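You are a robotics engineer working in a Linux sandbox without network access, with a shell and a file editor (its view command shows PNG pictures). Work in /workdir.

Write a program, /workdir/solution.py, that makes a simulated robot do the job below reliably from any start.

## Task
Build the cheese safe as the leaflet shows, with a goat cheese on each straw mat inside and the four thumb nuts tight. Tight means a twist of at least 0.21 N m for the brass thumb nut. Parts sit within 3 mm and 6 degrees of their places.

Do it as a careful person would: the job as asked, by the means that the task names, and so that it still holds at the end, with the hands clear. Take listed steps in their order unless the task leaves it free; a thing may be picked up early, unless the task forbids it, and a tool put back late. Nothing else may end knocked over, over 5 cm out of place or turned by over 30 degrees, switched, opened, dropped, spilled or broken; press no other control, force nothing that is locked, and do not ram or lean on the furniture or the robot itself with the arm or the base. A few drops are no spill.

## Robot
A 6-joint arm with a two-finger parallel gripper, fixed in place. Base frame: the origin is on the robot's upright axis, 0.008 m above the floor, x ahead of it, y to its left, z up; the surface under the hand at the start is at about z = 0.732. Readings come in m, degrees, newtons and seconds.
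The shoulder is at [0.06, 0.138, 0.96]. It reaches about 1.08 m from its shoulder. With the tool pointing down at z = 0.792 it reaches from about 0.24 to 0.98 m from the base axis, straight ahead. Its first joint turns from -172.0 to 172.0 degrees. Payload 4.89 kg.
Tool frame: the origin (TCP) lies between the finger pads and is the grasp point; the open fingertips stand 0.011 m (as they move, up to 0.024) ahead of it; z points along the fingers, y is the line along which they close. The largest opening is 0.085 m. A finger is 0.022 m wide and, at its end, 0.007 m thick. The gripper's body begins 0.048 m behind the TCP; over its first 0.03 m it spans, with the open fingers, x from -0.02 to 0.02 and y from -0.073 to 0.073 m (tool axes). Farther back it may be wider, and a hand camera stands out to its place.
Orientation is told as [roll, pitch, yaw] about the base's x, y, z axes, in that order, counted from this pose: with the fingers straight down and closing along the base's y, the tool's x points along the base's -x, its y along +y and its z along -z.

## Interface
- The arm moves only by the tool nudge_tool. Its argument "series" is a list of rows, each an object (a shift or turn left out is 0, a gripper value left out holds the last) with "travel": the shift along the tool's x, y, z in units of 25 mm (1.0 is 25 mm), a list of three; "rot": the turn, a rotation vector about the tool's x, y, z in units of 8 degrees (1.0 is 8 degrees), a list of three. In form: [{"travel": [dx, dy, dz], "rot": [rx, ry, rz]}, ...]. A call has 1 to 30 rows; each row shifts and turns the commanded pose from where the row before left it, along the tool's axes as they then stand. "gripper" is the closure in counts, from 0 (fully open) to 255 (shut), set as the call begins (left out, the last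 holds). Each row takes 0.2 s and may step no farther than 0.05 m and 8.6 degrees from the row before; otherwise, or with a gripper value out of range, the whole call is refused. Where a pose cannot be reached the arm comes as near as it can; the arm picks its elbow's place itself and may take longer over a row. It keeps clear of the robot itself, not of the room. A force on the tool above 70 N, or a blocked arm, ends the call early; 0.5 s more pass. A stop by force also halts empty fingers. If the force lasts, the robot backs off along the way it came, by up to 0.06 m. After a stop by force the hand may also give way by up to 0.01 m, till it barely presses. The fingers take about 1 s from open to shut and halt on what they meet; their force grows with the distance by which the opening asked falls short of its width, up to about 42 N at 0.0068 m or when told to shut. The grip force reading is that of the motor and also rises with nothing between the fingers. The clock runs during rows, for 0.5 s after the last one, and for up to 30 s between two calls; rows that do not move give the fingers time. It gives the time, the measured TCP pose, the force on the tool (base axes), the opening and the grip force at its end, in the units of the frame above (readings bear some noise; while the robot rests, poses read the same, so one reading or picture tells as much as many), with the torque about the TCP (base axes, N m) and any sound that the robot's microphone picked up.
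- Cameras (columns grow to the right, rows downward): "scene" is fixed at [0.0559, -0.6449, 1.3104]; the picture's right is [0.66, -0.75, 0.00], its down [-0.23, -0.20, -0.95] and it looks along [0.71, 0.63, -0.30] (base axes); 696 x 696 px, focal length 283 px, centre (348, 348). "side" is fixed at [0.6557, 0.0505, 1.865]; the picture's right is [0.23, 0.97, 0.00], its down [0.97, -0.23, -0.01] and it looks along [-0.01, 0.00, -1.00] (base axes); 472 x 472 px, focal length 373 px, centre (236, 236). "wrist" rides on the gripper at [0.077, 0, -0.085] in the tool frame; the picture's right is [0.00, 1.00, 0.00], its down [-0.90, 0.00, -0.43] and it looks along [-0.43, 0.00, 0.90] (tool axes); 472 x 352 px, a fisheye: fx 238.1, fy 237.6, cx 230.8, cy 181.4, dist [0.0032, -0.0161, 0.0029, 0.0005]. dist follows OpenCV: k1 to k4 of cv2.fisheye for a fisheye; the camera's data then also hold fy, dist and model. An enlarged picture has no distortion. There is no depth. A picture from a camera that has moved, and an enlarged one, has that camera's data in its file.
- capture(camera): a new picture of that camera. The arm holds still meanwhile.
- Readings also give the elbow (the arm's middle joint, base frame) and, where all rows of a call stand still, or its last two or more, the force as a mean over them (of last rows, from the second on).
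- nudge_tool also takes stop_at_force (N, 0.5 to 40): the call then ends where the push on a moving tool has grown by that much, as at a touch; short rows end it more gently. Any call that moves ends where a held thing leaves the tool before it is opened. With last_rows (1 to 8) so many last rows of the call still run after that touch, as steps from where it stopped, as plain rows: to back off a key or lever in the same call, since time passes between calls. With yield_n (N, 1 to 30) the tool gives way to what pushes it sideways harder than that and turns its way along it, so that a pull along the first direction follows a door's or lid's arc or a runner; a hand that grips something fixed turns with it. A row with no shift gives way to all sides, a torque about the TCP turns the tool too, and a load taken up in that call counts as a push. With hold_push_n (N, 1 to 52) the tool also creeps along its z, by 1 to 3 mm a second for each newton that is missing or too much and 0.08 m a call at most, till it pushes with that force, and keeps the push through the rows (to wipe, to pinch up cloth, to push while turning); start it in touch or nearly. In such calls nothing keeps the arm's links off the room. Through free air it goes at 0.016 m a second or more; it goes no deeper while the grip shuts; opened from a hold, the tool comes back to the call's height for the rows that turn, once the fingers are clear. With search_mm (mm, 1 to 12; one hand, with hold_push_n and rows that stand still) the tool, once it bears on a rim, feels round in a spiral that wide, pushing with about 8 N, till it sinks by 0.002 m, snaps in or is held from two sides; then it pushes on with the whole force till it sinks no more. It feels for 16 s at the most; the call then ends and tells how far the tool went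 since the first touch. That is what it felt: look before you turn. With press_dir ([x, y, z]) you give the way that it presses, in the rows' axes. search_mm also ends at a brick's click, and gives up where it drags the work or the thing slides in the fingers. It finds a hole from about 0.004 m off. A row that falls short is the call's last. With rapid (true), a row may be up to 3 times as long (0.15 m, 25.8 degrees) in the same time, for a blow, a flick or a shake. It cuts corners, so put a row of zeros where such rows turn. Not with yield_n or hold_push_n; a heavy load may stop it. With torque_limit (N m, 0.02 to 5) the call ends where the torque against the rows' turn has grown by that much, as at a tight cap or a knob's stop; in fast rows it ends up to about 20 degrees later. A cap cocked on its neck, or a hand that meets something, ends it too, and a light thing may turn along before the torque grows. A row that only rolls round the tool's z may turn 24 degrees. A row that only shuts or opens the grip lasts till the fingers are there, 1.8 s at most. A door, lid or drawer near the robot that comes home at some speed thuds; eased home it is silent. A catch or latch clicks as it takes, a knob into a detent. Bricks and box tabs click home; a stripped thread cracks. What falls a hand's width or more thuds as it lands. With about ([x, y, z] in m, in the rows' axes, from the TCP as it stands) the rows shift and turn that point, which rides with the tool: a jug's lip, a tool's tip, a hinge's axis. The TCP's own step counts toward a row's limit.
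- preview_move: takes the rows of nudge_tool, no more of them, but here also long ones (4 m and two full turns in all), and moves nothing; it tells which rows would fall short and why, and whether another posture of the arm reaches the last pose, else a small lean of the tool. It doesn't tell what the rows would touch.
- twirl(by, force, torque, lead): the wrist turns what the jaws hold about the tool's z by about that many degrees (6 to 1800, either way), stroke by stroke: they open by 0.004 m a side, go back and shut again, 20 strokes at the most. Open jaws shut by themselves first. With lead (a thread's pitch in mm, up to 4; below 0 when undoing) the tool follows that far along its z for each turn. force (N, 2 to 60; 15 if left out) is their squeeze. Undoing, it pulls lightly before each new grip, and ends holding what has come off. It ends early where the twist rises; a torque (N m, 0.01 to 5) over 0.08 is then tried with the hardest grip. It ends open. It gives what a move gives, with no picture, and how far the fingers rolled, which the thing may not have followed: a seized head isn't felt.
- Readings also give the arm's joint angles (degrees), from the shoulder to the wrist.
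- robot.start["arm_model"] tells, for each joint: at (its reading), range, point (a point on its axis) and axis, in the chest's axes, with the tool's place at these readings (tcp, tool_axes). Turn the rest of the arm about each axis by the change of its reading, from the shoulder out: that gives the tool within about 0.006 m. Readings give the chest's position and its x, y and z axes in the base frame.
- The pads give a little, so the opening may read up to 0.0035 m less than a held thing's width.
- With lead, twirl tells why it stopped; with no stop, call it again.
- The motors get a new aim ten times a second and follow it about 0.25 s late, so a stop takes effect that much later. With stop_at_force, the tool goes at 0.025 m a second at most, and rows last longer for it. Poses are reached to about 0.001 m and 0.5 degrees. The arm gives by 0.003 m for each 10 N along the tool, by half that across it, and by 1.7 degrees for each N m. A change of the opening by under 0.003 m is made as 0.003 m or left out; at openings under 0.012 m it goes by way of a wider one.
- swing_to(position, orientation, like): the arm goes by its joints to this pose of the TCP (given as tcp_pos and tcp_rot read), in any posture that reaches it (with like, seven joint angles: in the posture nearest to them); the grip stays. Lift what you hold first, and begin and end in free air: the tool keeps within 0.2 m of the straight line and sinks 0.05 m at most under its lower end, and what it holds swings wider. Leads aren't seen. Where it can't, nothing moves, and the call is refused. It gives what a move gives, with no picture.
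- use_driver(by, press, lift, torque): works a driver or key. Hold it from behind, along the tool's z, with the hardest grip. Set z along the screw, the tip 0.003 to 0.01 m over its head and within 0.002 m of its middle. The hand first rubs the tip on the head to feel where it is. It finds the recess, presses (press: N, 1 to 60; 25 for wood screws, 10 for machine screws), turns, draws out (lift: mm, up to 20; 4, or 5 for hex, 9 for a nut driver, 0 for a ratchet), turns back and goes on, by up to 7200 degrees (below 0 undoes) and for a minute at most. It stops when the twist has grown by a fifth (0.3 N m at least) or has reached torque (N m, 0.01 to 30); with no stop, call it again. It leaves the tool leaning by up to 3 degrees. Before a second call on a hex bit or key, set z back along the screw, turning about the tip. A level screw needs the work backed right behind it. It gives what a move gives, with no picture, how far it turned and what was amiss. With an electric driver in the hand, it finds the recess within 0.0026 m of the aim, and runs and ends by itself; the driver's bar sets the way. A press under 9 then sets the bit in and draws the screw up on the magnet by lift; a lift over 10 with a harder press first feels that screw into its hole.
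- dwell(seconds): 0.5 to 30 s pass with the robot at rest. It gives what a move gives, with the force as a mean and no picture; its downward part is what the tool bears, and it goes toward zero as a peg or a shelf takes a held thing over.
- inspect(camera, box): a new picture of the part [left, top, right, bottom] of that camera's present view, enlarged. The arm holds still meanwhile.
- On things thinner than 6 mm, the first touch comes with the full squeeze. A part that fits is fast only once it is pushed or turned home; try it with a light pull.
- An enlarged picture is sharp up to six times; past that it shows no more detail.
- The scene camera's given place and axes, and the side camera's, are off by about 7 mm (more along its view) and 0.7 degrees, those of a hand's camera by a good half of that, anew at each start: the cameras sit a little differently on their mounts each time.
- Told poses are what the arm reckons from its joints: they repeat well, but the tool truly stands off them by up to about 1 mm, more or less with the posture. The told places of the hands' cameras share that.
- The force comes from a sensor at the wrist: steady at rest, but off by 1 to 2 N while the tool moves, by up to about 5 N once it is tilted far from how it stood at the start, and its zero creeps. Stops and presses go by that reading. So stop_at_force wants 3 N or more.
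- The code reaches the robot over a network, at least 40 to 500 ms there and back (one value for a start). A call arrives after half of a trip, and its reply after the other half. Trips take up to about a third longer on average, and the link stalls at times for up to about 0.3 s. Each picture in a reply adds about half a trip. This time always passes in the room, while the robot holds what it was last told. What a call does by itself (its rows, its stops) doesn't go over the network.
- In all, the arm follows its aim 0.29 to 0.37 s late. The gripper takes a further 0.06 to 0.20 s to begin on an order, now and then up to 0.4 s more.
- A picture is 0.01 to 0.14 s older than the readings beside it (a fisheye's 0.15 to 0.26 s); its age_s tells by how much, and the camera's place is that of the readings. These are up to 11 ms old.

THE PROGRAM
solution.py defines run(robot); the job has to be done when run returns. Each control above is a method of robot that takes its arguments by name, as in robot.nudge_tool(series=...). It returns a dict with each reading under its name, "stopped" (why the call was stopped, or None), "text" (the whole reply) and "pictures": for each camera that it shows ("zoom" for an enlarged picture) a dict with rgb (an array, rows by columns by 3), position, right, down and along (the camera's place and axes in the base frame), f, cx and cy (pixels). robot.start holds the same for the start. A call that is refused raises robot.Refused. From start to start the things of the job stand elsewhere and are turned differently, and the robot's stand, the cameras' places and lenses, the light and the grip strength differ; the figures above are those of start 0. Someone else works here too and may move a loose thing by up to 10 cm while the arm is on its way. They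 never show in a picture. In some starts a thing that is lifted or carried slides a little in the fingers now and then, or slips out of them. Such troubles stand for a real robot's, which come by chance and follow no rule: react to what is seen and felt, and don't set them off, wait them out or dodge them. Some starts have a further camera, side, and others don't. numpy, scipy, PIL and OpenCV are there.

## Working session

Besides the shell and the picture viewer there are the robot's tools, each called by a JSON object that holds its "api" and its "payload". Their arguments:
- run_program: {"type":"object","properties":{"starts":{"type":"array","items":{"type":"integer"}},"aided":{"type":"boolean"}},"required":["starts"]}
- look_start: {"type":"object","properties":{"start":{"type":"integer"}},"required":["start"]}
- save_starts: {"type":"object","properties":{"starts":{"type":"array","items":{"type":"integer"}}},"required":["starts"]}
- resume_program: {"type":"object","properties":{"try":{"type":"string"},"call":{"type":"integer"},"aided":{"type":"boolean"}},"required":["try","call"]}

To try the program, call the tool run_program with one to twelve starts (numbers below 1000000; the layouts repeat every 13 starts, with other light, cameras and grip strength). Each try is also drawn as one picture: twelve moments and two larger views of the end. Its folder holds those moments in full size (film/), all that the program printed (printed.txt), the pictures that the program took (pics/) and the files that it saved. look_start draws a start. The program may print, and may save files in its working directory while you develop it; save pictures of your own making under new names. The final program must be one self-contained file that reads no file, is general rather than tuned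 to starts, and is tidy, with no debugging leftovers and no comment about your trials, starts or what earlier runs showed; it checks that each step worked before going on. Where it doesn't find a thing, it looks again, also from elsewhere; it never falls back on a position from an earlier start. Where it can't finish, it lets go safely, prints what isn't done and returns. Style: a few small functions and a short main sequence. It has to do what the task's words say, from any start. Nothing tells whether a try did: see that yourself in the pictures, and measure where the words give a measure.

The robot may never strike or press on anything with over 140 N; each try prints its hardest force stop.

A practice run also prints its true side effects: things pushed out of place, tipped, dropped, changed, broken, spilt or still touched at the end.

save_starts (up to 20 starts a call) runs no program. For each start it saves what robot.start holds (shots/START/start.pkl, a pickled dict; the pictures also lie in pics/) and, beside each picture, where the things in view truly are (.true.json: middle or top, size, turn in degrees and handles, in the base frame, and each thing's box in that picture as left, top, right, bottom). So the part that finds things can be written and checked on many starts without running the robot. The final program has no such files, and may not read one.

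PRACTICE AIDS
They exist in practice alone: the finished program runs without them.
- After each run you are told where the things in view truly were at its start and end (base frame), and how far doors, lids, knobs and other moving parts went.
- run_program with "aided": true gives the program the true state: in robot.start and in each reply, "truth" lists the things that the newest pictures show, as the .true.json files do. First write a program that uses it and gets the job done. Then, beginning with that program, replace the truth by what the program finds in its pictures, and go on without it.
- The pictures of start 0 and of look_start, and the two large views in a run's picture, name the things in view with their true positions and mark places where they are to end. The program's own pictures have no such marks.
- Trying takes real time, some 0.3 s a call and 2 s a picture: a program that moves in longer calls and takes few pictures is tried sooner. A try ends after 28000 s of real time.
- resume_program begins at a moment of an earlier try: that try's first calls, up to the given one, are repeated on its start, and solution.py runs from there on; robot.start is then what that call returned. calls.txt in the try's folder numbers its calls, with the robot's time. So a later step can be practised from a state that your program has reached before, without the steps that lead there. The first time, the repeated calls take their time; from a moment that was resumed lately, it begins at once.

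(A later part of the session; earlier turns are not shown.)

{"api": "run_program", "payload": {"starts": [200,201,202,203,204,205,206,207,208,209,210,211]}}

```text
start 200: the program ran to its end; ended at 1898 s after 486 calls; force stops 0; side effects: none; picture: runs/034_start200/film.png
truly, at the start (base frame, m): grooved post middle [0.729, 0.148, 0.797], turned -101.0 degrees; grooved post middle [0.65, 0.213, 0.797], turned -39.0 degrees; grooved post middle [0.802, 0.172, 0.797], turned 161.0 degrees; grooved post middle [0.767, 0.392, 0.797], turned 78.0 degrees; short mesh panel middle [0.898, 0.252, 0.804], turned -123.0 degrees; short mesh panel middle [0.933, 0.229, 0.804], turned -123.0 degrees; long mesh panel middle [0.967, 0.207, 0.804], turned -123.0 degrees; long mesh panel middle [1.002, 0.184, 0.804], turned -123.0 degrees; round goat cheese middle [0.589, 0.132, 0.758], turned 31.0 degrees; round goat cheese middle [0.529, 0.002, 0.758], turned -151.0 degrees; cheese safe roof middle [0.877, -0.284, 0.762], turned -92.0 degrees; brass thumb nut middle [0.915, -0.123, 0.751], turned -169.0 degrees; brass thumb nut middle [0.634, 0.295, 0.751], turned 171.0 degrees; brass thumb nut middle [0.776, 0.258, 0.751], turned -115.0 degrees; brass thumb nut middle [0.546, -0.196, 0.751], turned 80.0 degrees; cheese safe base middle [0.768, -0.004, 0.815], turned -103.0 degrees
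truly, at the end (base frame, m): grooved post middle [0.685, -0.071, 0.814], turned -13.0 degrees; grooved post middle [0.724, 0.093, 0.814], turned -101.0 degrees; grooved post middle [0.811, -0.1, 0.814], turned 77.0 degrees; grooved post middle [0.85, 0.064, 0.814], turned 167.0 degrees; short mesh panel middle [0.787, 0.079, 0.814], turned 166.0 degrees; short mesh panel middle [0.749, -0.085, 0.814], turned 167.0 degrees; long mesh panel middle [0.705, 0.011, 0.814], turned -104.0 degrees; long mesh panel middle [0.831, -0.018, 0.814], turned -104.0 degrees; round goat cheese middle [0.758, -0.04, 0.776], turned 113.0 degrees; round goat cheese middle [0.776, 0.033, 0.776], turned -130.0 degrees; cheese safe roof middle [0.768, -0.004, 0.889], turned 76.0 degrees; brass thumb nut middle [0.849, 0.064, 0.887], turned -21.0 degrees; brass thumb nut middle [0.686, -0.071, 0.887], turned -41.0 degrees; brass thumb nut middle [0.811, -0.1, 0.887], turned 60.0 degrees; brass thumb nut middle [0.724, 0.093, 0.887], turned -75.0 degrees; cheese safe base middle [0.767, -0.004, 0.815], turned -103.0 degrees
The cheese safe is built.

start 201: the program ran to its end; ended at 1946 s after 496 calls; force stops 0; side effects: none; picture: runs/034_start201/film.png
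truly, at the start (base frame, m): grooved post middle [0.526, 0.13, 0.799], turned -135.0 degrees; grooved post middle [0.606, 0.253, 0.799], turned -10.0 degrees; grooved post middle [0.523, 0.368, 0.799], turned 139.0 degrees; grooved post middle [0.629, 0.394, 0.799], turned 62.0 degrees; short mesh panel middle [0.696, 0.328, 0.806], turned -105.0 degrees; short mesh panel middle [0.738, 0.316, 0.806], turned -105.0 degrees; long mesh panel middle [0.781, 0.304, 0.806], turned -105.0 degrees; long mesh panel middle [0.823, 0.293, 0.806], turned -105.0 degrees; round goat cheese middle [0.864, 0.035, 0.758], turned 144.0 degrees; round goat cheese middle [0.447, -0.235, 0.758], turned -150.0 degrees; cheese safe roof middle [0.742, -0.26, 0.762], turned 159.0 degrees; brass thumb nut middle [0.865, 0.226, 0.75], turned 141.0 degrees; brass thumb nut middle [0.493, 0.201, 0.75], turned 125.0 degrees; brass thumb nut middle [0.486, -0.066, 0.75], turned 4.0 degrees; brass thumb nut middle [0.573, 0.183, 0.75], turned 79.0 degrees; cheese safe base middle [0.677, 0.061, 0.818], turned -104.0 degrees
truly, at the end (base frame, m): grooved post middle [0.633, 0.163, 0.817], turned -104.0 degrees; grooved post middle [0.721, -0.043, 0.817], turned 76.0 degrees; grooved post middle [0.588, -0.009, 0.817], turned -14.0 degrees; grooved post middle [0.765, 0.131, 0.817], turned 166.0 degrees; short mesh panel middle [0.699, 0.147, 0.817], turned 166.0 degrees; short mesh panel middle [0.655, -0.026, 0.817], turned 166.0 degrees; long mesh panel middle [0.611, 0.077, 0.817], turned -104.0 degrees; long mesh panel middle [0.744, 0.044, 0.817], turned -104.0 degrees; round goat cheese middle [0.668, 0.022, 0.777], turned -135.0 degrees; round goat cheese middle [0.687, 0.099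, 0.777], turned -104.0 degrees; cheese safe roof middle [0.677, 0.061, 0.896], turned -104.0 degrees; brass thumb nut middle [0.765, 0.13, 0.894], turned 40.0 degrees; brass thumb nut middle [0.589, -0.009, 0.894], turned -4.0 degrees; brass thumb nut middle [0.633, 0.164, 0.894], turned -93.0 degrees; brass thumb nut middle [0.721, -0.042, 0.894], turned -67.0 degrees; cheese safe base middle [0.677, 0.061, 0.818], turned -104.0 degrees
The cheese safe is built.

start 202: the program ran to its end; ended at 1706 s after 505 calls; force stops 0; side effects: none; picture: runs/034_start202/film.png
truly, at the start (base frame, m): grooved post middle [0.419, 0.469, 0.791], turned -57.0 degrees; grooved post middle [0.35, 0.568, 0.791], turned 2.0 degrees; grooved post middle [0.367, 0.615, 0.791], turned -174.0 degrees; grooved post middle [0.38, 0.701, 0.791], turned 68.0 degrees; short mesh panel middle [0.489, 0.652, 0.798], turned -107.0 degrees; short mesh panel middle [0.526, 0.64, 0.798], turned -107.0 degrees; long mesh panel middle [0.563, 0.628, 0.798], turned -107.0 degrees; long mesh panel middle [0.6, 0.617, 0.798], turned -107.0 degrees; round goat cheese middle [0.72, 0.339, 0.755], turned 45.0 degrees; round goat cheese middle [0.377, 0.209, 0.755], turned -121.0 degrees; cheese safe roof middle [0.685, 0.167, 0.759], turned 77.0 degrees; brass thumb nut middle [0.318, 0.402, 0.748], turned -152.0 degrees; brass thumb nut middle [0.73, 0.554, 0.748], turned -53.0 degrees; brass thumb nut middle [0.372, 0.524, 0.748], turned 137.0 degrees; brass thumb nut middle [0.752, 0.427, 0.748], turned -51.0 degrees
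truly, at the end (base frame, m): grooved post middle [0.481, 0.473, 0.808], turned -83.0 degrees; grooved post middle [0.503, 0.316, 0.808], turned 6.0 degrees; grooved post middle [0.622, 0.332, 0.808], turned 98.0 degrees; grooved post middle [0.601, 0.489, 0.808], turned -172.0 degrees; short mesh panel middle [0.541, 0.481, 0.808], turned -173.0 degrees; short mesh panel middle [0.563, 0.325, 0.808], turned -172.0 degrees; long mesh panel middle [0.492, 0.394, 0.808], turned -82.0 degrees; long mesh panel middle [0.612, 0.411, 0.808], turned -83.0 degrees; round goat cheese middle [0.557, 0.368, 0.772], turned 74.0 degrees; round goat cheese middle [0.547, 0.438, 0.772], turned -108.0 degrees; cheese safe roof middle [0.552, 0.402, 0.877], turned 98.0 degrees; brass thumb nut middle [0.482, 0.472, 0.876], turned -23.0 degrees; brass thumb nut middle [0.601, 0.488, 0.876], turned 46.0 degrees; brass thumb nut middle [0.502, 0.316, 0.876], turned -89.0 degrees; brass thumb nut middle [0.622, 0.332, 0.876], turned 46.0 degrees; cheese safe base middle [0.552, 0.402, 0.809], turned -83.0 degrees
Trying again: a part slipped out of the fingers.
The cheese safe is built.

start 203: the program ran to its end; ended at 1755 s after 471 calls; force stops 0; side effects: none; picture: runs/034_start203/film.png
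truly, at the start (base frame, m): grooved post middle [0.502, 0.444, 0.795], turned -104.0 degrees; grooved post middle [0.454, 0.483, 0.795], turned -8.0 degrees; grooved post middle [0.534, 0.526, 0.795], turned 164.0 degrees; grooved post middle [0.523, 0.594, 0.795], turned 83.0 degrees; short mesh panel middle [0.676, 0.542, 0.802], turned -109.0 degrees; short mesh panel middle [0.714, 0.529, 0.802], turned -109.0 degrees; long mesh panel middle [0.752, 0.516, 0.802], turned -109.0 degrees; long mesh panel middle [0.79, 0.503, 0.802], turned -109.0 degrees; round goat cheese middle [0.427, 0.198, 0.758], turned -35.0 degrees; round goat cheese middle [0.371, 0.018, 0.758], turned 125.0 degrees; cheese safe roof middle [0.747, -0.058, 0.762], turned 14.0 degrees; brass thumb nut middle [0.399, 0.323, 0.751], turned -155.0 degrees; brass thumb nut middle [0.47, 0.36, 0.751], turned 14.0 degrees; brass thumb nut middle [0.524, -0.056, 0.751], turned 58.0 degrees; brass thumb nut middle [0.356, 0.189, 0.751], turned -170.0 degrees; cheese safe base middle [0.645, 0.268, 0.813], turned -95.0 degrees
truly, at the end (base frame, m): grooved post middle [0.575, 0.192, 0.812], turned -5.0 degrees; grooved post middle [0.59, 0.355, 0.812], turned -95.0 degrees; grooved post middle [0.699, 0.182, 0.812], turned 85.0 degrees; grooved post middle [0.713, 0.343, 0.812], turned 174.0 degrees; short mesh panel middle [0.652, 0.349, 0.812], turned 175.0 degrees; short mesh panel middle [0.637, 0.188, 0.812], turned 175.0 degrees; long mesh panel middle [0.582, 0.274, 0.812], turned -95.0 degrees; long mesh panel middle [0.705, 0.263, 0.812], turned -95.0 degrees; round goat cheese middle [0.641, 0.231, 0.775], turned 49.0 degrees; round goat cheese middle [0.648, 0.303, 0.775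], turned 52.0 degrees; cheese safe roof middle [0.645, 0.268, 0.884], turned 85.0 degrees; brass thumb nut middle [0.576, 0.193, 0.882], turned 13.0 degrees; brass thumb nut middle [0.713, 0.343, 0.882], turned -175.0 degrees; brass thumb nut middle [0.699, 0.182, 0.882], turned -13.0 degrees; brass thumb nut middle [0.59, 0.354, 0.882], turned 26.0 degrees; cheese safe base middle [0.645, 0.268, 0.813], turned -95.0 degrees
The cheese safe is built.

start 204: the program crashed; ended at 843 s after 381 calls; force stops 0; side effects: none; picture: runs/034_start204/film.png
truly, at the start (base frame, m): grooved post middle [0.524, 0.418, 0.793], turned -90.0 degrees; grooved post middle [0.417, 0.445, 0.793], turned -16.0 degrees; grooved post middle [0.423, 0.507, 0.793], turned 172.0 degrees; grooved post middle [0.427, 0.563, 0.793], turned 77.0 degrees; short mesh panel middle [0.577, 0.522, 0.8], turned -76.0 degrees; short mesh panel middle [0.617, 0.532, 0.8], turned -76.0 degrees; long mesh panel middle [0.657, 0.542, 0.8], turned -76.0 degrees; long mesh panel middle [0.698, 0.553, 0.8], turned -76.0 degrees; round goat cheese middle [0.387, 0.042, 0.754], turned 29.0 degrees; round goat cheese middle [0.481, 0.089, 0.758], turned -104.0 degrees; cheese safe roof middle [0.741, -0.06, 0.758], turned -142.0 degrees; brass thumb nut middle [0.469, 0.18, 0.747], turned -50.0 degrees; brass thumb nut middle [0.411, 0.184, 0.747], turned 83.0 degrees; brass thumb nut middle [0.753, 0.143, 0.747], turned -39.0 degrees; brass thumb nut middle [0.43, 0.356, 0.747], turned 124.0 degrees; cheese slate middle [0.534, 0.02, 0.742], turned -92.0 degrees
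truly, at the end (base frame, m): grooved post middle [0.677, 0.168, 0.811], turned 90.0 degrees; grooved post middle [0.55, 0.338, 0.811], turned -89.0 degrees; grooved post middle [0.548, 0.17, 0.811], turned 0.0 degrees; grooved post middle [0.679, 0.337, 0.811], turned -180.0 degrees; short mesh panel middle [0.615, 0.338, 0.81], turned 179.0 degrees; short mesh panel middle [0.613, 0.169, 0.81], turned 179.0 degrees; long mesh panel middle [0.55, 0.254, 0.81], turned -91.0 degrees; long mesh panel middle [0.678, 0.253, 0.81], turned -91.0 degrees; round goat cheese middle [0.615, 0.291, 0.772], turned 23.0 degrees; round goat cheese middle [0.613, 0.216, 0.772], turned -13.0 degrees; cheese safe roof middle [0.742, -0.061, 0.758], turned -142.0 degrees; brass thumb nut middle [0.469, 0.18, 0.747], turned -50.0 degrees; brass thumb nut middle [0.411, 0.184, 0.747], turned 83.0 degrees; brass thumb nut middle [0.753, 0.143, 0.747], turned -39.0 degrees; brass thumb nut middle [0.43, 0.356, 0.747], turned 124.0 degrees; cheese slate middle [0.534, 0.02, 0.742], turned -92.0 degrees
1, in <genexpr>
    return not any(self.nudge(rows[first:first + 30], **options)["stopped"]
                   ~~~~~~~~~~^^^^^^^^^^^^^^^^^^^^^^^^^^^^^^^^^^^
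  File "solution.py", line 202, in nudge
    return self.note(self.robot.nudge_tool(series=rows, **options))
           ~~~~~~~~~^^^^^^^^^^^^^^^^^^^^^^^^^^^^^^^^^^^^^^^^^^^^^^^
  File "solution.py", line 197, in note
    raise Dropped("a part slipped out of the fingers")
<run_path>.Dropped: a part slipped out of the fingers

During handling of the above exception, another exception occurred:

Traceback (most recent call last):
  File "solution.py", line 1599, in run
    try: _run(_R)
         ~~~~^^^^
  File "solution.py", line 1554, in run
    build(bench)
    ~~~~~^^^^^^^
  File "solution.py", line 1546, in build
    free_hand(bench, trouble)
    ~~~~~~~~~^^^^^^^^^^^^^^^^
  File "solution.py", line 1525, in free_hand
    bench.search(lost.kind, point)
    ~~~~~~~~~~~~^^^^^^^^^^^^^^^^^^
  File "solution.py", line 950, in search
    for rank, part in enumerate(fallen_parts(views, kind, centre, known, self.mm)):
                                ~~~~~~~~~~~~^^^^^^^^^^^^^^^^^^^^^^^^^^^^^^^^^^^^^
  File "solution.py", line 770, in fallen_parts
    best = sorted(map(best_of, batches), key=lambda found: -found[0])[:int(keep)]
           ~~~~~~^^^^^^^^^^^^^^^^^^^^^^^^^^^^^^^^^^^^^^^^^^^^^^^^^^^^
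  File "solution.py", line 759, in best_of
    scores = np.mean([agreement(view, ways, kind.outline, poses, mm)
                      ~~~~~~~~~^^^^^^^^^^^^^^^^^^^^^^^^^^^^^^^^^^^^^
  File "solution.py", line 714, in agreement
    edges = outline(apply(inv(poses[0]), view.pose[:3, 3]) / mm)
  File "solution.py", line 367, in roof_outline
    return np.vstack([prism(CORNERS * [104, 84], 0, -ROOF_THICKNESS, eye)]
                      ~~~~~^^^^^^^^^^^^^^^^^^^^^^^^^^^^^^^^^^^^^^^^^^^^^^
  File "solution.py", line 295, in prism
    return np.vstack(edges)
           ~~~~~~~~~^^^^^^^
ValueError: need at least one array to concatenate

start 205: the program ran to its end; ended at 2097 s after 487 calls; force stops 0; side effects: none; picture: runs/034_start205/film.png
truly, at the start (base frame, m): grooved post middle [0.599, 0.362, 0.796], turned -81.0 degrees; grooved post middle [0.574, 0.42, 0.796], turned 34.0 degrees; grooved post middle [0.487, 0.489, 0.796], turned 163.0 degrees; grooved post middle [0.696, 0.67, 0.796], turned 133.0 degrees; short mesh panel middle [0.744, 0.516, 0.803], turned -94.0 degrees; short mesh panel middle [0.783, 0.513, 0.803], turned -94.0 degrees; long mesh panel middle [0.822, 0.51, 0.803], turned -94.0 degrees; long mesh panel middle [0.862, 0.507, 0.803], turned -94.0 degrees; round goat cheese middle [0.478, 0.108, 0.759], turned 166.0 degrees; round goat cheese middle [0.901, 0.316, 0.759], turned 120.0 degrees; cheese safe roof middle [0.893, -0.019, 0.763], turned -12.0 degrees; brass thumb nut middle [0.654, 0.575, 0.752], turned -105.0 degrees; brass thumb nut middle [0.507, 0.187, 0.752], turned -1.0 degrees; brass thumb nut middle [0.557, 0.358, 0.752], turned 18.0 degrees; brass thumb nut middle [0.554, 0.206, 0.752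], turned 152.0 degrees
truly, at the end (base frame, m): grooved post middle [0.695, 0.182, 0.812], turned 9.0 degrees; grooved post middle [0.815, 0.201, 0.812], turned 98.0 degrees; grooved post middle [0.672, 0.34, 0.812], turned -83.0 degrees; grooved post middle [0.792, 0.358, 0.812], turned -171.0 degrees; short mesh panel middle [0.732, 0.349, 0.812], turned -172.0 degrees; short mesh panel middle [0.755, 0.192, 0.812], turned -171.0 degrees; long mesh panel middle [0.683, 0.261, 0.812], turned -81.0 degrees; long mesh panel middle [0.804, 0.279, 0.812], turned -82.0 degrees; round goat cheese middle [0.739, 0.306, 0.776], turned 174.0 degrees; round goat cheese middle [0.75, 0.235, 0.776], turned 25.0 degrees; cheese safe roof middle [0.744, 0.27, 0.883], turned 98.0 degrees; brass thumb nut middle [0.792, 0.358, 0.881], turned 159.0 degrees; brass thumb nut middle [0.672, 0.34, 0.881], turned -101.0 degrees; brass thumb nut middle [0.816, 0.2, 0.881], turned -89.0 degrees; brass thumb nut middle [0.695, 0.182, 0.881], turned 37.0 degrees; cheese safe base middle [0.744, 0.27, 0.813], turned -82.0 degrees
The cheese safe is built.

start 206: the program ran to its end; ended at 2430 s after 761 calls; force stops 0; side effects: none; picture: runs/034_start206/film.png
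truly, at the start (base frame, m): grooved post middle [0.705, 0.322, 0.791], turned -84.0 degrees; grooved post middle [0.619, 0.316, 0.791], turned 16.0 degrees; grooved post middle [0.563, 0.325, 0.791], turned -161.0 degrees; grooved post middle [0.724, 0.41, 0.791], turned 68.0 degrees; short mesh panel middle [0.803, 0.297, 0.799], turned -95.0 degrees; short mesh panel middle [0.847, 0.294, 0.799], turned -95.0 degrees; long mesh panel middle [0.89, 0.29, 0.799], turned -95.0 degrees; long mesh panel middle [0.933, 0.286, 0.799], turned -95.0 degrees; round goat cheese middle [0.497, 0.056, 0.751], turned 179.0 degrees; round goat cheese middle [0.644, -0.119, 0.758], turned 109.0 degrees; cheese safe roof middle [0.893, -0.217, 0.755], turned 161.0 degrees; brass thumb nut middle [0.575, 0.017, 0.743], turned 103.0 degrees; brass thumb nut middle [0.458, 0.244, 0.743], turned 13.0 degrees; brass thumb nut middle [0.702, 0.271, 0.743], turned 157.0 degrees; brass thumb nut middle [0.667, -0.234, 0.743], turned 117.0 degrees; cheese slate middle [0.643, -0.117, 0.738], turned -94.0 degrees
truly, at the end (base frame, m): grooved post middle [0.805, 0.0, 0.809], turned 86.0 degrees; grooved post middle [0.67, 0.009, 0.809], turned -4.0 degrees; grooved post middle [0.683, 0.184, 0.809], turned -94.0 degrees; grooved post middle [0.817, 0.175, 0.809], turned 178.0 degrees; short mesh panel middle [0.738, 0.004, 0.809], turned 176.0 degrees; short mesh panel middle [0.75, 0.18, 0.809], turned 176.0 degrees; long mesh panel middle [0.677, 0.096, 0.809], turned -94.0 degrees; long mesh panel middle [0.811, 0.088, 0.809], turned 86.0 degrees; round goat cheese middle [0.746, 0.132, 0.769], turned 168.0 degrees; round goat cheese middle [0.741, 0.053, 0.769], turned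 43.0 degrees; cheese safe roof middle [0.743, 0.092, 0.887], turned -94.0 degrees; brass thumb nut middle [0.671, 0.009, 0.885], turned 167.0 degrees; brass thumb nut middle [0.683, 0.184, 0.885], turned 17.0 degrees; brass thumb nut middle [0.805, 0.0, 0.885], turned 140.0 degrees; brass thumb nut middle [0.816, 0.175, 0.885], turned 18.0 degrees; panel stand middle [0.868, 0.292, 0.748], turned -95.0 degrees
Trying again: the long panel does not go into its grooves.
Trying again: the thumb nut is not as it seemed.
Trying again: a part slipped out of the fingers.
The cheese safe is built.

start 207: the program ran to its end; ended at 2076 s after 626 calls; force stops 0; side effects: none; picture: runs/034_start207/film.png
truly, at the start (base frame, m): grooved post middle [0.569, 0.391, 0.786], turned -82.0 degrees; grooved post middle [0.578, 0.451, 0.786], turned 6.0 degrees; grooved post middle [0.496, 0.439, 0.786], turned 177.0 degrees; grooved post middle [0.563, 0.606, 0.786], turned 117.0 degrees; short mesh panel middle [0.657, 0.459, 0.794], turned -61.0 degrees; short mesh panel middle [0.694, 0.48, 0.794], turned -61.0 degrees; long mesh panel middle [0.731, 0.5, 0.794], turned -61.0 degrees; long mesh panel middle [0.769, 0.521, 0.794], turned -61.0 degrees; round goat cheese middle [0.494, 0.127, 0.747], turned -38.0 degrees; round goat cheese middle [0.496, 0.215, 0.747], turned -113.0 degrees; cheese safe roof middle [0.809, -0.071, 0.751], turned -74.0 degrees; brass thumb nut middle [0.549, 0.286, 0.739], turned 10.0 degrees; brass thumb nut middle [0.489, 0.385, 0.739], turned 52.0 degrees; brass thumb nut middle [0.54, -0.001, 0.739], turned -170.0 degrees; brass thumb nut middle [0.832, 0.257, 0.739], turned 67.0 degrees; panel stand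 middle [0.713, 0.49, 0.744], turned -61.0 degrees
truly, at the end (base frame, m): grooved post middle [0.638, 0.151, 0.805], turned 7.0 degrees; grooved post middle [0.768, 0.166, 0.805], turned 99.0 degrees; grooved post middle [0.618, 0.321, 0.805], turned -82.0 degrees; grooved post middle [0.749, 0.337, 0.805], turned -173.0 degrees; short mesh panel middle [0.684, 0.329, 0.804], turned 6.0 degrees; short mesh panel middle [0.702, 0.158, 0.804], turned 6.0 degrees; long mesh panel middle [0.628, 0.236, 0.804], turned 96.0 degrees; long mesh panel middle [0.759, 0.252, 0.804], turned 96.0 degrees; round goat cheese middle [0.689, 0.282, 0.765], turned 22.0 degrees; round goat cheese middle [0.699, 0.206, 0.765], turned 162.0 degrees; cheese safe roof middle [0.694, 0.244, 0.88], turned 97.0 degrees; brass thumb nut middle [0.638, 0.15, 0.879], turned -49.0 degrees; brass thumb nut middle [0.769, 0.166, 0.879], turned -46.0 degrees; brass thumb nut middle [0.618, 0.321, 0.879], turned 134.0 degrees; brass thumb nut middle [0.749, 0.336, 0.879], turned 178.0 degrees; leaflet middle [1.016, 0.366, 0.863], turned -75.0 degrees
Trying again: a part slipped out of the fingers.
Trying again: a part slipped out of the fingers.
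Trying again: a part slipped out of the fingers.
The cheese safe is built.

start 208: the program ran to its end; ended at 1774 s after 544 calls; force stops 0; side effects: none; picture: runs/034_start208/film.png
truly, at the start (base frame, m): grooved post middle [0.694, 0.184, 0.783], turned -77.0 degrees; grooved post middle [0.644, 0.23, 0.783], turned 15.0 degrees; grooved post middle [0.799, 0.265, 0.783], turned 162.0 degrees; grooved post middle [0.674, 0.327, 0.783], turned 65.0 degrees; short mesh panel middle [0.853, 0.19, 0.79], turned -87.0 degrees; short mesh panel middle [0.893, 0.192, 0.79], turned -87.0 degrees; long mesh panel middle [0.932, 0.194, 0.79], turned -87.0 degrees; long mesh panel middle [0.971, 0.196, 0.79], turned -87.0 degrees; round goat cheese middle [0.657, -0.241, 0.754], turned 119.0 degrees; round goat cheese middle [0.531, -0.236, 0.746], turned -97.0 degrees; cheese safe roof middle [0.834, -0.308, 0.75], turned 170.0 degrees; brass thumb nut middle [0.515, -0.056, 0.739], turned 79.0 degrees; brass thumb nut middle [0.597, 0.088, 0.739], turned 79.0 degrees; brass thumb nut middle [0.952, -0.068, 0.739], turned 68.0 degrees; brass thumb nut middle [0.959, 0.062, 0.739], turned -148.0 degrees; cheese safe base middle [0.793, -0.016, 0.8], turned -103.0 degrees
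truly, at the end (base frame, m): grooved post middle [0.715, -0.079, 0.8], turned -13.0 degrees; grooved post middle [0.75, 0.077, 0.8], turned -103.0 degrees; grooved post middle [0.869, 0.049, 0.8], turned 167.0 degrees; grooved post middle [0.833, -0.105, 0.8], turned 78.0 degrees; short mesh panel middle [0.809, 0.063, 0.799], turned 167.0 degrees; short mesh panel middle [0.774, -0.092, 0.799], turned 167.0 degrees; long mesh panel middle [0.732, -0.002, 0.799], turned -103.0 degrees; long mesh panel middle [0.851, -0.028, 0.799], turned -103.0 degrees; round goat cheese middle [0.784, -0.049, 0.763], turned -125.0 degrees; round goat cheese middle [0.8, 0.02, 0.763], turned -66.0 degrees; cheese safe roof middle [0.792, -0.015, 0.87], turned -103.0 degrees; brass thumb nut middle [0.751, 0.076, 0.868], turned -94.0 degrees; brass thumb nut middle [0.715, -0.079, 0.868], turned -125.0 degrees; brass thumb nut middle [0.833, -0.106, 0.868], turned 173.0 degrees; brass thumb nut middle [0.869, 0.049, 0.868], turned -58.0 degrees; cheese safe base middle [0.792, -0.015, 0.8], turned -103.0 degrees
Trying again: a part slipped out of the fingers.
Trying again: a part slipped out of the fingers.
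The cheese safe is built.

start 209: the program ran to its end; ended at 1699 s after 503 calls; force stops 0; side effects: none; picture: runs/034_start209/film.png
truly, at the start (base frame, m): grooved post middle [0.496, 0.201, 0.798], turned -133.0 degrees; grooved post middle [0.701, 0.247, 0.798], turned -44.0 degrees; grooved post middle [0.649, 0.325, 0.798], turned 151.0 degrees; grooved post middle [0.547, 0.348, 0.798], turned 116.0 degrees; short mesh panel middle [0.824, 0.337, 0.806], turned -129.0 degrees; short mesh panel middle [0.857, 0.31, 0.806], turned -129.0 degrees; long mesh panel middle [0.89, 0.284, 0.806], turned -129.0 degrees; long mesh panel middle [0.923, 0.257, 0.806], turned -129.0 degrees; round goat cheese middle [0.89, 0.094, 0.759], turned 94.0 degrees; round goat cheese middle [0.433, -0.142, 0.759], turned -67.0 degrees; cheese safe roof middle [0.742, -0.191, 0.763], turned 152.0 degrees; brass thumb nut middle [0.478, 0.373, 0.751], turned 109.0 degrees; brass thumb nut middle [0.548, 0.281, 0.751], turned -64.0 degrees; brass thumb nut middle [0.801, 0.029, 0.751], turned -78.0 degrees; brass thumb nut middle [0.448, 0.1, 0.751], turned 158.0 degrees; cheese safe base middle [0.676, 0.097, 0.817], turned -103.0 degrees
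truly, at the end (base frame, m): grooved post middle [0.631, 0.196, 0.817], turned -102.0 degrees; grooved post middle [0.76, 0.167, 0.817], turned 167.0 degrees; grooved post middle [0.721, -0.002, 0.817], turned 77.0 degrees; grooved post middle [0.592, 0.028, 0.817], turned -13.0 degrees; short mesh panel middle [0.695, 0.181, 0.816], turned 167.0 degrees; short mesh panel middle [0.657, 0.013, 0.816], turned 167.0 degrees; long mesh panel middle [0.612, 0.111, 0.816], turned -103.0 degrees; long mesh panel middle [0.741, 0.082, 0.816], turned -103.0 degrees; round goat cheese middle [0.667, 0.06, 0.777], turned 171.0 degrees; round goat cheese middle [0.684, 0.135, 0.777], turned -37.0 degrees; cheese safe roof middle [0.676, 0.097, 0.892], turned -103.0 degrees; brass thumb nut middle [0.631, 0.196, 0.891], turned 120.0 degrees; brass thumb nut middle [0.593, 0.028, 0.891], turned -12.0 degrees; brass thumb nut middle [0.721, -0.001, 0.891], turned 131.0 degrees; brass thumb nut middle [0.759, 0.166, 0.891], turned 169.0 degrees; cheese safe base middle [0.676, 0.097, 0.817], turned -103.0 degrees
Trying again: the fingers missed the thumb nut.
The cheese safe is built.

start 210: the program ran to its end; ended at 1856 s after 467 calls; force stops 0; side effects: none; picture: runs/034_start210/film.png
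truly, at the start (base frame, m): grooved post middle [0.487, 0.536, 0.798], turned -95.0 degrees; grooved post middle [0.398, 0.589, 0.798], turned 29.0 degrees; grooved post middle [0.326, 0.537, 0.798], turned -147.0 degrees; grooved post middle [0.542, 0.788, 0.798], turned 89.0 degrees; short mesh panel middle [0.573, 0.593, 0.805], turned -64.0 degrees; short mesh panel middle [0.61, 0.611, 0.805], turned -64.0 degrees; long mesh panel middle [0.647, 0.63, 0.805], turned -64.0 degrees; long mesh panel middle [0.684, 0.648, 0.805], turned -64.0 degrees; round goat cheese middle [0.397, 0.409, 0.759], turned -149.0 degrees; round goat cheese middle [0.386, 0.16, 0.759], turned 16.0 degrees; cheese safe roof middle [0.758, 0.14, 0.763], turned -157.0 degrees; brass thumb nut middle [0.268, 0.528, 0.752], turned 138.0 degrees; brass thumb nut middle [0.412, 0.497, 0.752], turned 109.0 degrees; brass thumb nut middle [0.732, 0.431, 0.752], turned 50.0 degrees; brass thumb nut middle [0.812, 0.436, 0.752], turned -27.0 degrees; cheese safe base middle [0.577, 0.391, 0.816], turned -83.0 degrees
truly, at the end (base frame, m): grooved post middle [0.649, 0.314, 0.815], turned 96.0 degrees; grooved post middle [0.522, 0.301, 0.815], turned 5.0 degrees; grooved post middle [0.505, 0.466, 0.815], turned -84.0 degrees; grooved post middle [0.632, 0.48, 0.815], turned -174.0 degrees; short mesh panel middle [0.569, 0.473, 0.815], turned -174.0 degrees; short mesh panel middle [0.587, 0.308, 0.815], turned -174.0 degrees; long mesh panel middle [0.514, 0.383, 0.815], turned -84.0 degrees; long mesh panel middle [0.641, 0.397, 0.815], turned -84.0 degrees; round goat cheese middle [0.581, 0.353, 0.777], turned -77.0 degrees; round goat cheese middle [0.573, 0.427, 0.777],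 turned 20.0 degrees; cheese safe roof middle [0.577, 0.391, 0.889], turned -84.0 degrees; brass thumb nut middle [0.505, 0.467, 0.887], turned 150.0 degrees; brass thumb nut middle [0.522, 0.301, 0.887], turned 160.0 degrees; brass thumb nut middle [0.649, 0.314, 0.887], turned -22.0 degrees; brass thumb nut middle [0.632, 0.48, 0.887], turned 22.0 degrees; cheese safe base middle [0.577, 0.39, 0.816], turned -84.0 degrees
The cheese safe is built.

start 211: the program ran to its end; ended at 2053 s after 636 calls; force stops 0; side effects: none; picture: runs/034_start211/film.png
truly, at the start (base frame, m): grooved post middle [0.515, 0.444, 0.797], turned -56.0 degrees; grooved post middle [0.428, 0.454, 0.797], turned 28.0 degrees; grooved post middle [0.384, 0.519, 0.797], turned -171.0 degrees; grooved post middle [0.463, 0.565, 0.797], turned 102.0 degrees; short mesh panel middle [0.597, 0.501, 0.805], turned -72.0 degrees; short mesh panel middle [0.638, 0.514, 0.805], turned -72.0 degrees; long mesh panel middle [0.68, 0.527, 0.805], turned -72.0 degrees; long mesh panel middle [0.721, 0.541, 0.805], turned -72.0 degrees; round goat cheese middle [0.455, 0.042, 0.757], turned 120.0 degrees; round goat cheese middle [0.337, 0.171, 0.757], turned -42.0 degrees; cheese safe roof middle [0.73, -0.068, 0.761], turned -81.0 degrees; brass thumb nut middle [0.775, 0.347, 0.749], turned 168.0 degrees; brass thumb nut middle [0.403, 0.308, 0.749], turned -175.0 degrees; brass thumb nut middle [0.429, 0.243, 0.749], turned 12.0 degrees; brass thumb nut middle [0.782, 0.26, 0.749], turned 31.0 degrees; cheese slate middle [0.547, 0.068, 0.744], turned -85.0 degrees
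truly, at the end (base frame, m): grooved post middle [0.687, 0.207, 0.816], turned 95.0 degrees; grooved post middle [0.535, 0.372, 0.816], turned -84.0 degrees; grooved post middle [0.552, 0.195, 0.816], turned 95.0 degrees; grooved post middle [0.671, 0.384, 0.816], turned -175.0 degrees; short mesh panel middle [0.604, 0.379, 0.815], turned -175.0 degrees; short mesh panel middle [0.62, 0.201, 0.815], turned -175.0 degrees; long mesh panel middle [0.543, 0.284, 0.815], turned -85.0 degrees; long mesh panel middle [0.679, 0.297, 0.815], turned -84.0 degrees; round goat cheese middle [0.615, 0.25, 0.775], turned -141.0 degrees; round goat cheese middle [0.608, 0.329, 0.775], turned -44.0 degrees; cheese safe roof middle [0.612, 0.29, 0.894], turned 95.0 degrees; brass thumb nut middle [0.67, 0.384, 0.892], turned -122.0 degrees; brass thumb nut middle [0.552, 0.195, 0.892], turned 175.0 degrees; brass thumb nut middle [0.536, 0.371, 0.892], turned -9.0 degrees; brass thumb nut middle [0.687, 0.208, 0.892], turned 106.0 degrees; leaflet middle [0.961, 0.394, 0.873], turned -96.0 degrees
Trying again: a part slipped out of the fingers.
Trying again: a part slipped out of the fingers.
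Trying again: a part slipped out of the fingers.
Trying again: a part slipped out of the fingers.
The cheese safe is built.
```

```bash
cd /workdir && cat rec.py | head -40; python3 rec.py '034_start*' | cut -c1-220 | head -150
```

```text
import sys,re,glob
# compact story of runs: rec.py pattern [from to] ; -v for all lines
v='-v' in sys.argv;A=[a for a in sys.argv[1:] if a!='-v'];lo,hi=(int(A[1]),int(A[2])) if len(A)>2 else (0,1e9)
for f in sorted(glob.glob('/workdir/runs/%s/dev.txt'%A[0])):
    print('==',f.split('/')[-2]);last=''
    for l in open(f):
        m=re.match(r'(\d+)/\d+ +(.*)',l)
        if not m:
            if len(A)<3 and re.match(r"\w+Error",l): print(l.rstrip()[:150])
            continue
        n,t=int(m[1]),m[2]
        if not lo<=n<=hi or t.startswith('spot'): continue
        if not v and not re.match(r'TROUBLE (?!practice)|examine|put|down False|plan \d\d\d|seek|PRACTICE|levered|Traceback',t) and not (t.startswith('plan') and last.startswith(('examine','put'))): continue
        if not v and t.startswith('examine') and last.startswith('examine') and t.split('TRUE')[-1]==last.split('TRUE')[-1]: continue
        last=t
        t=re.sub(r'\([^)]*\)',lambda g:re.sub(r'-?\d+\.\d+',lambda x:('%.1f'%float(x[0])) if v and abs(float(x[0]))<20 else '%d'%round(float(x[0])),g[0]).replace(' | ','|'),t)
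        t=re.sub(r'; the commanded pose[^\']*| z \[.*|PRACTICE | M\[[^]]*\]','',t);t=re.sub(r'(?<=[\[ -])0\.(\d{1,3})(?=,|\] yaw)',lambda x:str(int(x[1].ljust(3,'0'))),t)
        print(n,re.sub(' +',' ',t)[:170])
== 034_start200
== 034_start201
422 plan 187 (569 184 772|180 15 180) (0 0 13|180 -15 180) 27 (549 228 760|0 0 -9)
435 put (1 0 -1|0 0 0) F[-1. -0.2 2.1] 
447 examine thumb nut (550 228 759|0 0 -10) 1.00 
447 plan 22 (550 228 772|180 0 -162) (0 0 13|-180 0 -180) 27 False
== 034_start202
70 TROUBLE a part slipped out of the fingers cheese (698 343 933|180 0 -119)
88 examine cheese (727 336 770|0 0 160) 1.00 
102 examine cheese (727 337 770|0 0 12) 1.00 
102 plan 16 (727 337 769|-180 0 -118) (0 0 -1|-180 0 -180) 47 False
== 034_start203
== 034_start204
65 TROUBLE the cheese is not as it seemed cheese (480 89 814|180 0 155)
79 examine cheese (478 89 774|-1 -13 4) 1.00 
79 plan 21 (479 89 772|180 8 179) (1 0 -2|-180 5 -180) 50 False
371 TROUBLE a part slipped out of the fingers roof (741 -61 804|180 0 -142)
381 Traceback (most recent call last):
ValueError: need at least one array to concatenate
== 034_start205
== 034_start206
454 TROUBLE the long panel does not go into its grooves long panel (811 145 952|-177 10 -93)
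461 put (0 -1 3|0 0 0) F[0.9 0.6 1.2] 
482 examine long panel (889 289 854|1 0 85) 0.72 
498 examine long panel (887 265 853|1 0 85) 0.97 
506 examine long panel (887 264 853|1 0 85) 0.96 
506 plan 2 (885 239 851|179 0 -95) (-26 0 -1|180 0 180) 6 False
618 TROUBLE the thumb nut is not as it seemed thumb nut (666 -235 804|180 0 90)
661 TROUBLE a part slipped out of the fingers thumb nut (742 -248 960|-180 0 150)
679 examine thumb nut (683 -377 733|-180 0 180) 1.00 
689 examine thumb nut (683 -377 733|180 0 180) 1.00 
689 plan 411 (675 -371 762|-180 30 143) (6 0 30|0 -30 180) 26 (530 180 746|88 90 0)
703 put (1 0 0|0 0 0) F[-2.9 -2.4 1.2] 
715 examine thumb nut (530 180 746|89 90 1) 0.89 
715 plan 220 (530 172 761|-180 30 -88) (0 0 17|180 60 180) 26 (529 189 751|0 0 92)
728 put (-1 0 0|0 0 0) F[-1.3 1.5 3.1] 
740 examine thumb nut (528 189 751|1 0 60) 1.00 
740 plan 22 (528 189 764|180 -1 180) (0 0 13|-180 0 -180) 26 False
== 034_start207
69 TROUBLE a part slipped out of the fingers cheese (496 216 786|-180 0 -176)
87 examine cheese (496 216 763|0 0 67) 0.99 
101 examine cheese (496 216 763|0 0 160) 0.99 
101 plan 11 (496 216 761|180 0 -179) (0 0 -2|180 0 180) 51 False
428 plan 187 (546 286 761|-180 15 180) (0 0 13|180 -15 180) 26 (496 215 748|0 0 3)
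441 put (1 0 -1|0 0 0) F[-0.2 0.6 0.4] 
453 examine thumb nut (496 215 748|0 0 0) 1.00 
453 plan 24 (496 215 761|180 0 -173) (0 0 13|-180 0 -180) 26 False
487 TROUBLE a part slipped out of the fingers thumb nut (489 385 935|-180 0 -150)
505 examine thumb nut (490 385 748|0 0 0) 1.00 
515 examine thumb nut (490 385 748|0 -1 120) 1.00 
515 plan 24 (490 385 761|179 0 -146) (0 0 13|-180 0 -180) 26 False
542 plan 194 (835 256 760|-180 15 -30) (0 0 13|180 -15 180) 26 (533 415 748|0 0 -3)
557 put (1 0 0|0 0 0) F[ 0.3 0.7 -0.1] 
569 examine thumb nut (533 415 748|0 0 -3) 1.00 
569 plan 25 (533 415 760|180 0 -140) (0 0 13|180 0 180) 26 False
577 TROUBLE a part slipped out of the fingers thumb nut (533 414 916|-180 0 -140)
595 examine thumb nut (534 415 748|0 0 -180) 1.00 
605 examine thumb nut (534 415 748|1 0 0) 1.00 
605 plan 25 (534 415 761|179 0 -172) (0 0 13|-180 0 -180) 26 False
== 034_start208
45 TROUBLE a part slipped out of the fingers cheese (680 -94 925|-180 0 166)
63 examine cheese (613 -164 761|0 0 -78) 1.00 
75 examine cheese (612 -164 761|0 0 -93) 1.00 
75 plan 14 (612 -164 760|180 0 146) (0 0 -1|-180 0 -180) 47 False
466 TROUBLE a part slipped out of the fingers thumb nut (952 -68 785|180 0 -120)
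484 examine thumb nut (954 -71 747|0 0 120) 1.00 
494 examine thumb nut (954 -72 747|0 0 120) 1.00 
494 plan 30 (954 -72 763|180 0 -119) (0 0 17|180 0 180) 24 False
== 034_start209
369 TROUBLE the fingers missed the thumb nut thumb nut (449 100 772|180 0 180)
427 plan 190 (804 27 772|180 15 -30) (0 0 13|180 -15 180) 26 (522 241 760|0 0 -13)
442 put (0 0 0|0 0 0) F[-1.1 -0.4 -1.1] 
454 examine thumb nut (523 241 760|0 0 -14) 1.00 
454 plan 25 (523 241 773|180 0 -147) (0 0 13|-180 0 -180) 26 False
== 034_start210
== 034_start211
45 TROUBLE a part slipped out of the fingers cheese (404 211 950|-180 0 -178)
63 examine cheese (340 195 774|0 -1 -66) 0.99 
75 examine cheese (340 195 773|0 0 -118) 1.00 
75 plan 9 (340 195 770|-180 0 -174) (0 0 -3|180 0 180) 52 False
163 TROUBLE a part slipped out of the fingers post (472 348 1024|180 0 -177)
181 examine post (433 397 753|-90 0 -68) 1.00 
197 examine post (433 397 753|-90 0 -68) 0.99 
197 plan 210 (333 357 766|180 0 -158) (6 0 13|180 -90 0) 27 (406 487 855|0 0 -62)
206 TROUBLE a part slipped out of the fingers post (399 497 935|-74 -90 -168)
225 examine post (423 481 754|168 90 -10) 0.99 
241 examine post (423 481 752|166 89 -12) 0.99 
241 plan 93 (427 481 762|180 -60 2) (-10 0 2|-180 -30 -180) 27 False
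409 TROUBLE a part slipped out of the fingers long panel (688 503 1039|-180 0 -72)
427 examine long panel (688 500 861|0 0 108) 0.92 
447 examine long panel (688 500 861|0 0 108) 0.94 
447 plan 4 (696 475 860|-180 0 -72) (-26 0 -1|180 0 180) 6 False
```

```bash
cd /workdir && python3 rec.py '034_start206' 330 530 -v | cut -c1-200 | head -150
```

```text
== 034_start206
331 line (-0.6 0.8 118|0.2 0.4 0.2) F[2.5 1.5 6.6] 
332 [nudge_tool] STOP ['stopped in row 7: force']
332 probe 1 (0.2 0.9 117|0.2 0.0 0.2) F[1.6 0.9 1.6] 
335 in hand (-5.2 0.0 -1.1|0.3 12.7 -0.1) 0.88
338 [nudge_tool] STOP ['stopped in row 30: force']
338 probe 2 (-3.0 0.8 105|-0.0 12.9 0.0) F[-0.2 -0.1 0.8] 
339 [nudge_tool] STOP ['stopped in row 10: force']
339 lower (-5.4 0.2 94|-0.0 13.2 0.0) F[-3.1 0.6 1.8] 
342 in hand (-0.5 -0.1 -1.0|0.4 1.4 -0.2) 0.92
345 [nudge_tool] STOP ['stopped in row 11: force']
345 probe 3 (-3.2 -0.1 115|-0.4 15.0 0.1) F[-1.1 1.1 -0.1] 
348 in hand (-0.4 0.0 -0.9|0.3 -0.0 0.1) 0.95
351 [nudge_tool] STOP ['stopped in row 8: force']
351 probe 4 (-2.2 1.1 116|-0.5 14.9 -0.1) F[-2.1 1. 1.3] 
354 in hand (-0.4 0.6 -0.5|0.1 0.2 -0.2) 0.94
357 [nudge_tool] STOP ['stopped in row 7: force']
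357 probe 5 (-1.4 0.3 117|-1.0 14.5 -0.2) F[-0.7 0.3 0.2] 
360 in hand (0.1 -0.2 1.1|-0.1 0.3 0.1) 0.94
363 [nudge_tool] STOP ['stopped in row 10: force']
363 probe 6 (-2.2 0.4 115|-0.7 15.4 -0.1) F[-2.5 0.2 0.3] 
366 in hand (-0.1 -0.2 -0.2|0.2 0.6 -0.0) 0.91
369 [nudge_tool] STOP ['stopped in row 9: force']
369 probe 7 (-2.5 1.2 116|-0.8 15.8 -0.3) F[-2.5 0.1 1.5] 
372 in hand (0.0 0.5 0.4|0.1 0.3 0.0) 0.94
375 [nudge_tool] STOP ['stopped in row 10: force']
375 probe 8 (-2.9 -0.2 116|-0.9 16.2 -0.4) F[-3.2 0.3 1.3] 
378 in hand (-0.1 -0.1 -0.1|-0.2 0.5 -0.0) 0.94
381 [nudge_tool] STOP ['stopped in row 12: force']
381 probe 9 (-2.8 0.6 116|-0.8 17.0 -0.0) F[-3. 0.2 0.6] 
384 in hand (-0.6 -0.3 -0.9|0.4 1.7 0.0) 0.92
387 [nudge_tool] STOP ['stopped in row 10: force']
387 probe 10 (-4.1 0.8 118|-1.3 18.8 -0.4) F[-2.7 -0.1 2.1] 
390 in hand (-0.7 0.2 -0.5|-0.1 1.5 0.0) 0.92
393 [nudge_tool] STOP ['stopped in row 10: force']
393 probe 11 (-2.2 -0.8 116|-1.3 19.9 -0.5) F[-0.1 0.6 0.5] 
396 in hand (-1.2 -0.1 -4.5|-0.4 1.2 0.0) 0.88
399 [nudge_tool] STOP ['stopped in row 7: force']
399 probe 12 (-4.4 0.9 119|-1.1 22 -0.5) F[-0.7 -0.1 0.4] 
402 in hand (-0.0 0.2 0.6|0.3 1.6 0.0) 0.88
405 [nudge_tool] STOP ['stopped in row 7: force']
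405 probe 13 (-5.1 -0.8 121|-1.7 24 -0.6) F[-0.7 0.3 1. ] 
408 in hand (-0.1 -0.1 0.4|-0.3 3.0 -0.0) 0.96
411 [nudge_tool] STOP ['stopped in row 6: force']
411 probe 14 (-3.8 -1.5 123|-1.9 28 -0.7) F[-2.1 0.7 1.2] 
414 in hand (0.3 -0.0 2.1|-0.0 6.5 -0.1) 0.91
418 probe 15 (-5.0 -0.9 109|-2.9 35 -1.5) F[-12.8 -0.2 23. ] 
421 in hand (-9.2 0.2 -21|0.3 10.5 -0.1) 0.65
424 [nudge_tool] STOP ['stopped in row 27: force']
424 probe 16 (-4.0 -2.4 105|-3.7 45 -1.9) F[-1.8 1. 1. ] 
425 [nudge_tool] STOP ['stopped in row 5: force']
425 lower (-5.0 -3.4 104|-3.7 45 -1.9) F[-2.4 1.4 1.9] 
428 in hand (-0.0 0.0 0.0|0.0 0.0 0.0) 0.00
431 [nudge_tool] STOP ['stopped in row 21: force']
431 probe 17 (-0.3 0.6 109|-4.0 45 -2.1) F[-0.1 0.2 1.5] 
434 in hand (4.1 -0.1 -4.7|-0.3 11.4 1.0) 0.15
437 [nudge_tool] STOP ['stopped in row 25: force']
437 probe 18 (-1.7 -0.6 107|-3.9 45 -1.5) F[0.3 0.1 0.9] 
440 in hand (-0.0 -0.0 0.0|0.0 0.0 -0.0) 0.00
443 [nudge_tool] STOP ['stopped in row 23: force']
443 probe 19 (-0.1 -0.2 109|-4.0 45 -2.1) F[-0.5 -0.2 1.1] 
446 in hand (0.0 0.0 -0.0|-0.0 0.0 -0.0) 0.00
449 [nudge_tool] STOP ['stopped in row 25: force']
449 probe 20 (-1.1 1.0 108|-3.9 45 -1.5) F[-0.5 0.6 0.9] 
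452 in hand (-0.0 -0.0 -0.0|0.0 0.0 -0.0) 0.00
454 TROUBLE the long panel does not go into its grooves long panel (811 145 952|-177 10.2 -93)
459 in hand (-0.8 -0.2 -6.3|-0.4 12.5 0.8) 0.15
461 [nudge_tool] STOP ['stopped in row 26: force']
461 put (-0.1 -0.8 2.9|0.0 0.3 -0.1) F[0.9 0.6 1.2] 
462 [nudge_tool] STOP ['stopped in row 4: force']
462 lower (1.3 -0.7 1.4|0.1 0.0 -0.2) F[ 1.1 -0. -0.1] 
466 fill long panel 9
468 sight rod (0.6 -0.7 0.6|0.0 -0.0 -0.0) 0.97 
470 sight rod (1.0 0.1 0.6|-0.0 0.0 -0.0) 1.00 
470 track (743 91 752|0.3 0.1 86)
472 sight post (-0.2 -0.1 0.5|0.0 0.0 1.7) 0.91 
474 sight post (-0.9 -0.7 -0.3|-0.0 -0.0 -0.4) 0.99 
474 grooves -0.35 -0.67 0.08 span 150.98
482 examine long panel (889 289 854|1.5 -0.2 85) 0.72 
490 fallen long panel ['0.69', '0.67', '0.66', '0.62', '0.61'] ['(887 264 854|-2.3 0.9 85)']
490 candidate (887 264 853|-2.4 0.2 85) 0.91
498 examine long panel (887 265 853|0.8 0.1 85) 0.97 
506 examine long panel (887 264 853|0.7 0.2 85) 0.96 
506 plan 2 (885 239 851|179 -0.2 -95) (-26 0.0 -1.3|180 0.0 180) 6 False
511 down True (-0.5 -1.0 0.6|-0.1 -0.1 -0.1) [-0.3 0.6 1.1]
512 shut 0.0059 0.0062 32.6 [0.7 0.8 1.1]
517 in hand (-0.8 -0.6 1.6|0.1 -0.2 -0.1) 0.95
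520 line (0.4 -0.3 119|-0.1 0.1 -0.2) F[-1. 0. 0.6] 
522 probe 1 (-0.1 -0.5 104|-0.1 0.1 -0.2) F[-0.1 -0.1 0.6] 
524 [nudge_tool] STOP ['stopped in row 27: force']
524 lower (0.1 -0.0 -1.9|-0.1 -0.0 -0.2) F[-0.3 -0.4 1.3] 
528 sight long panel (-0.5 -0.1 -0.2|-0.0 0.0 -0.1) 1.00 
528 fill roof 10
530 sight rod (-0.1 1.0 0.1|-0.0 0.0 -0.0) 0.99 
```

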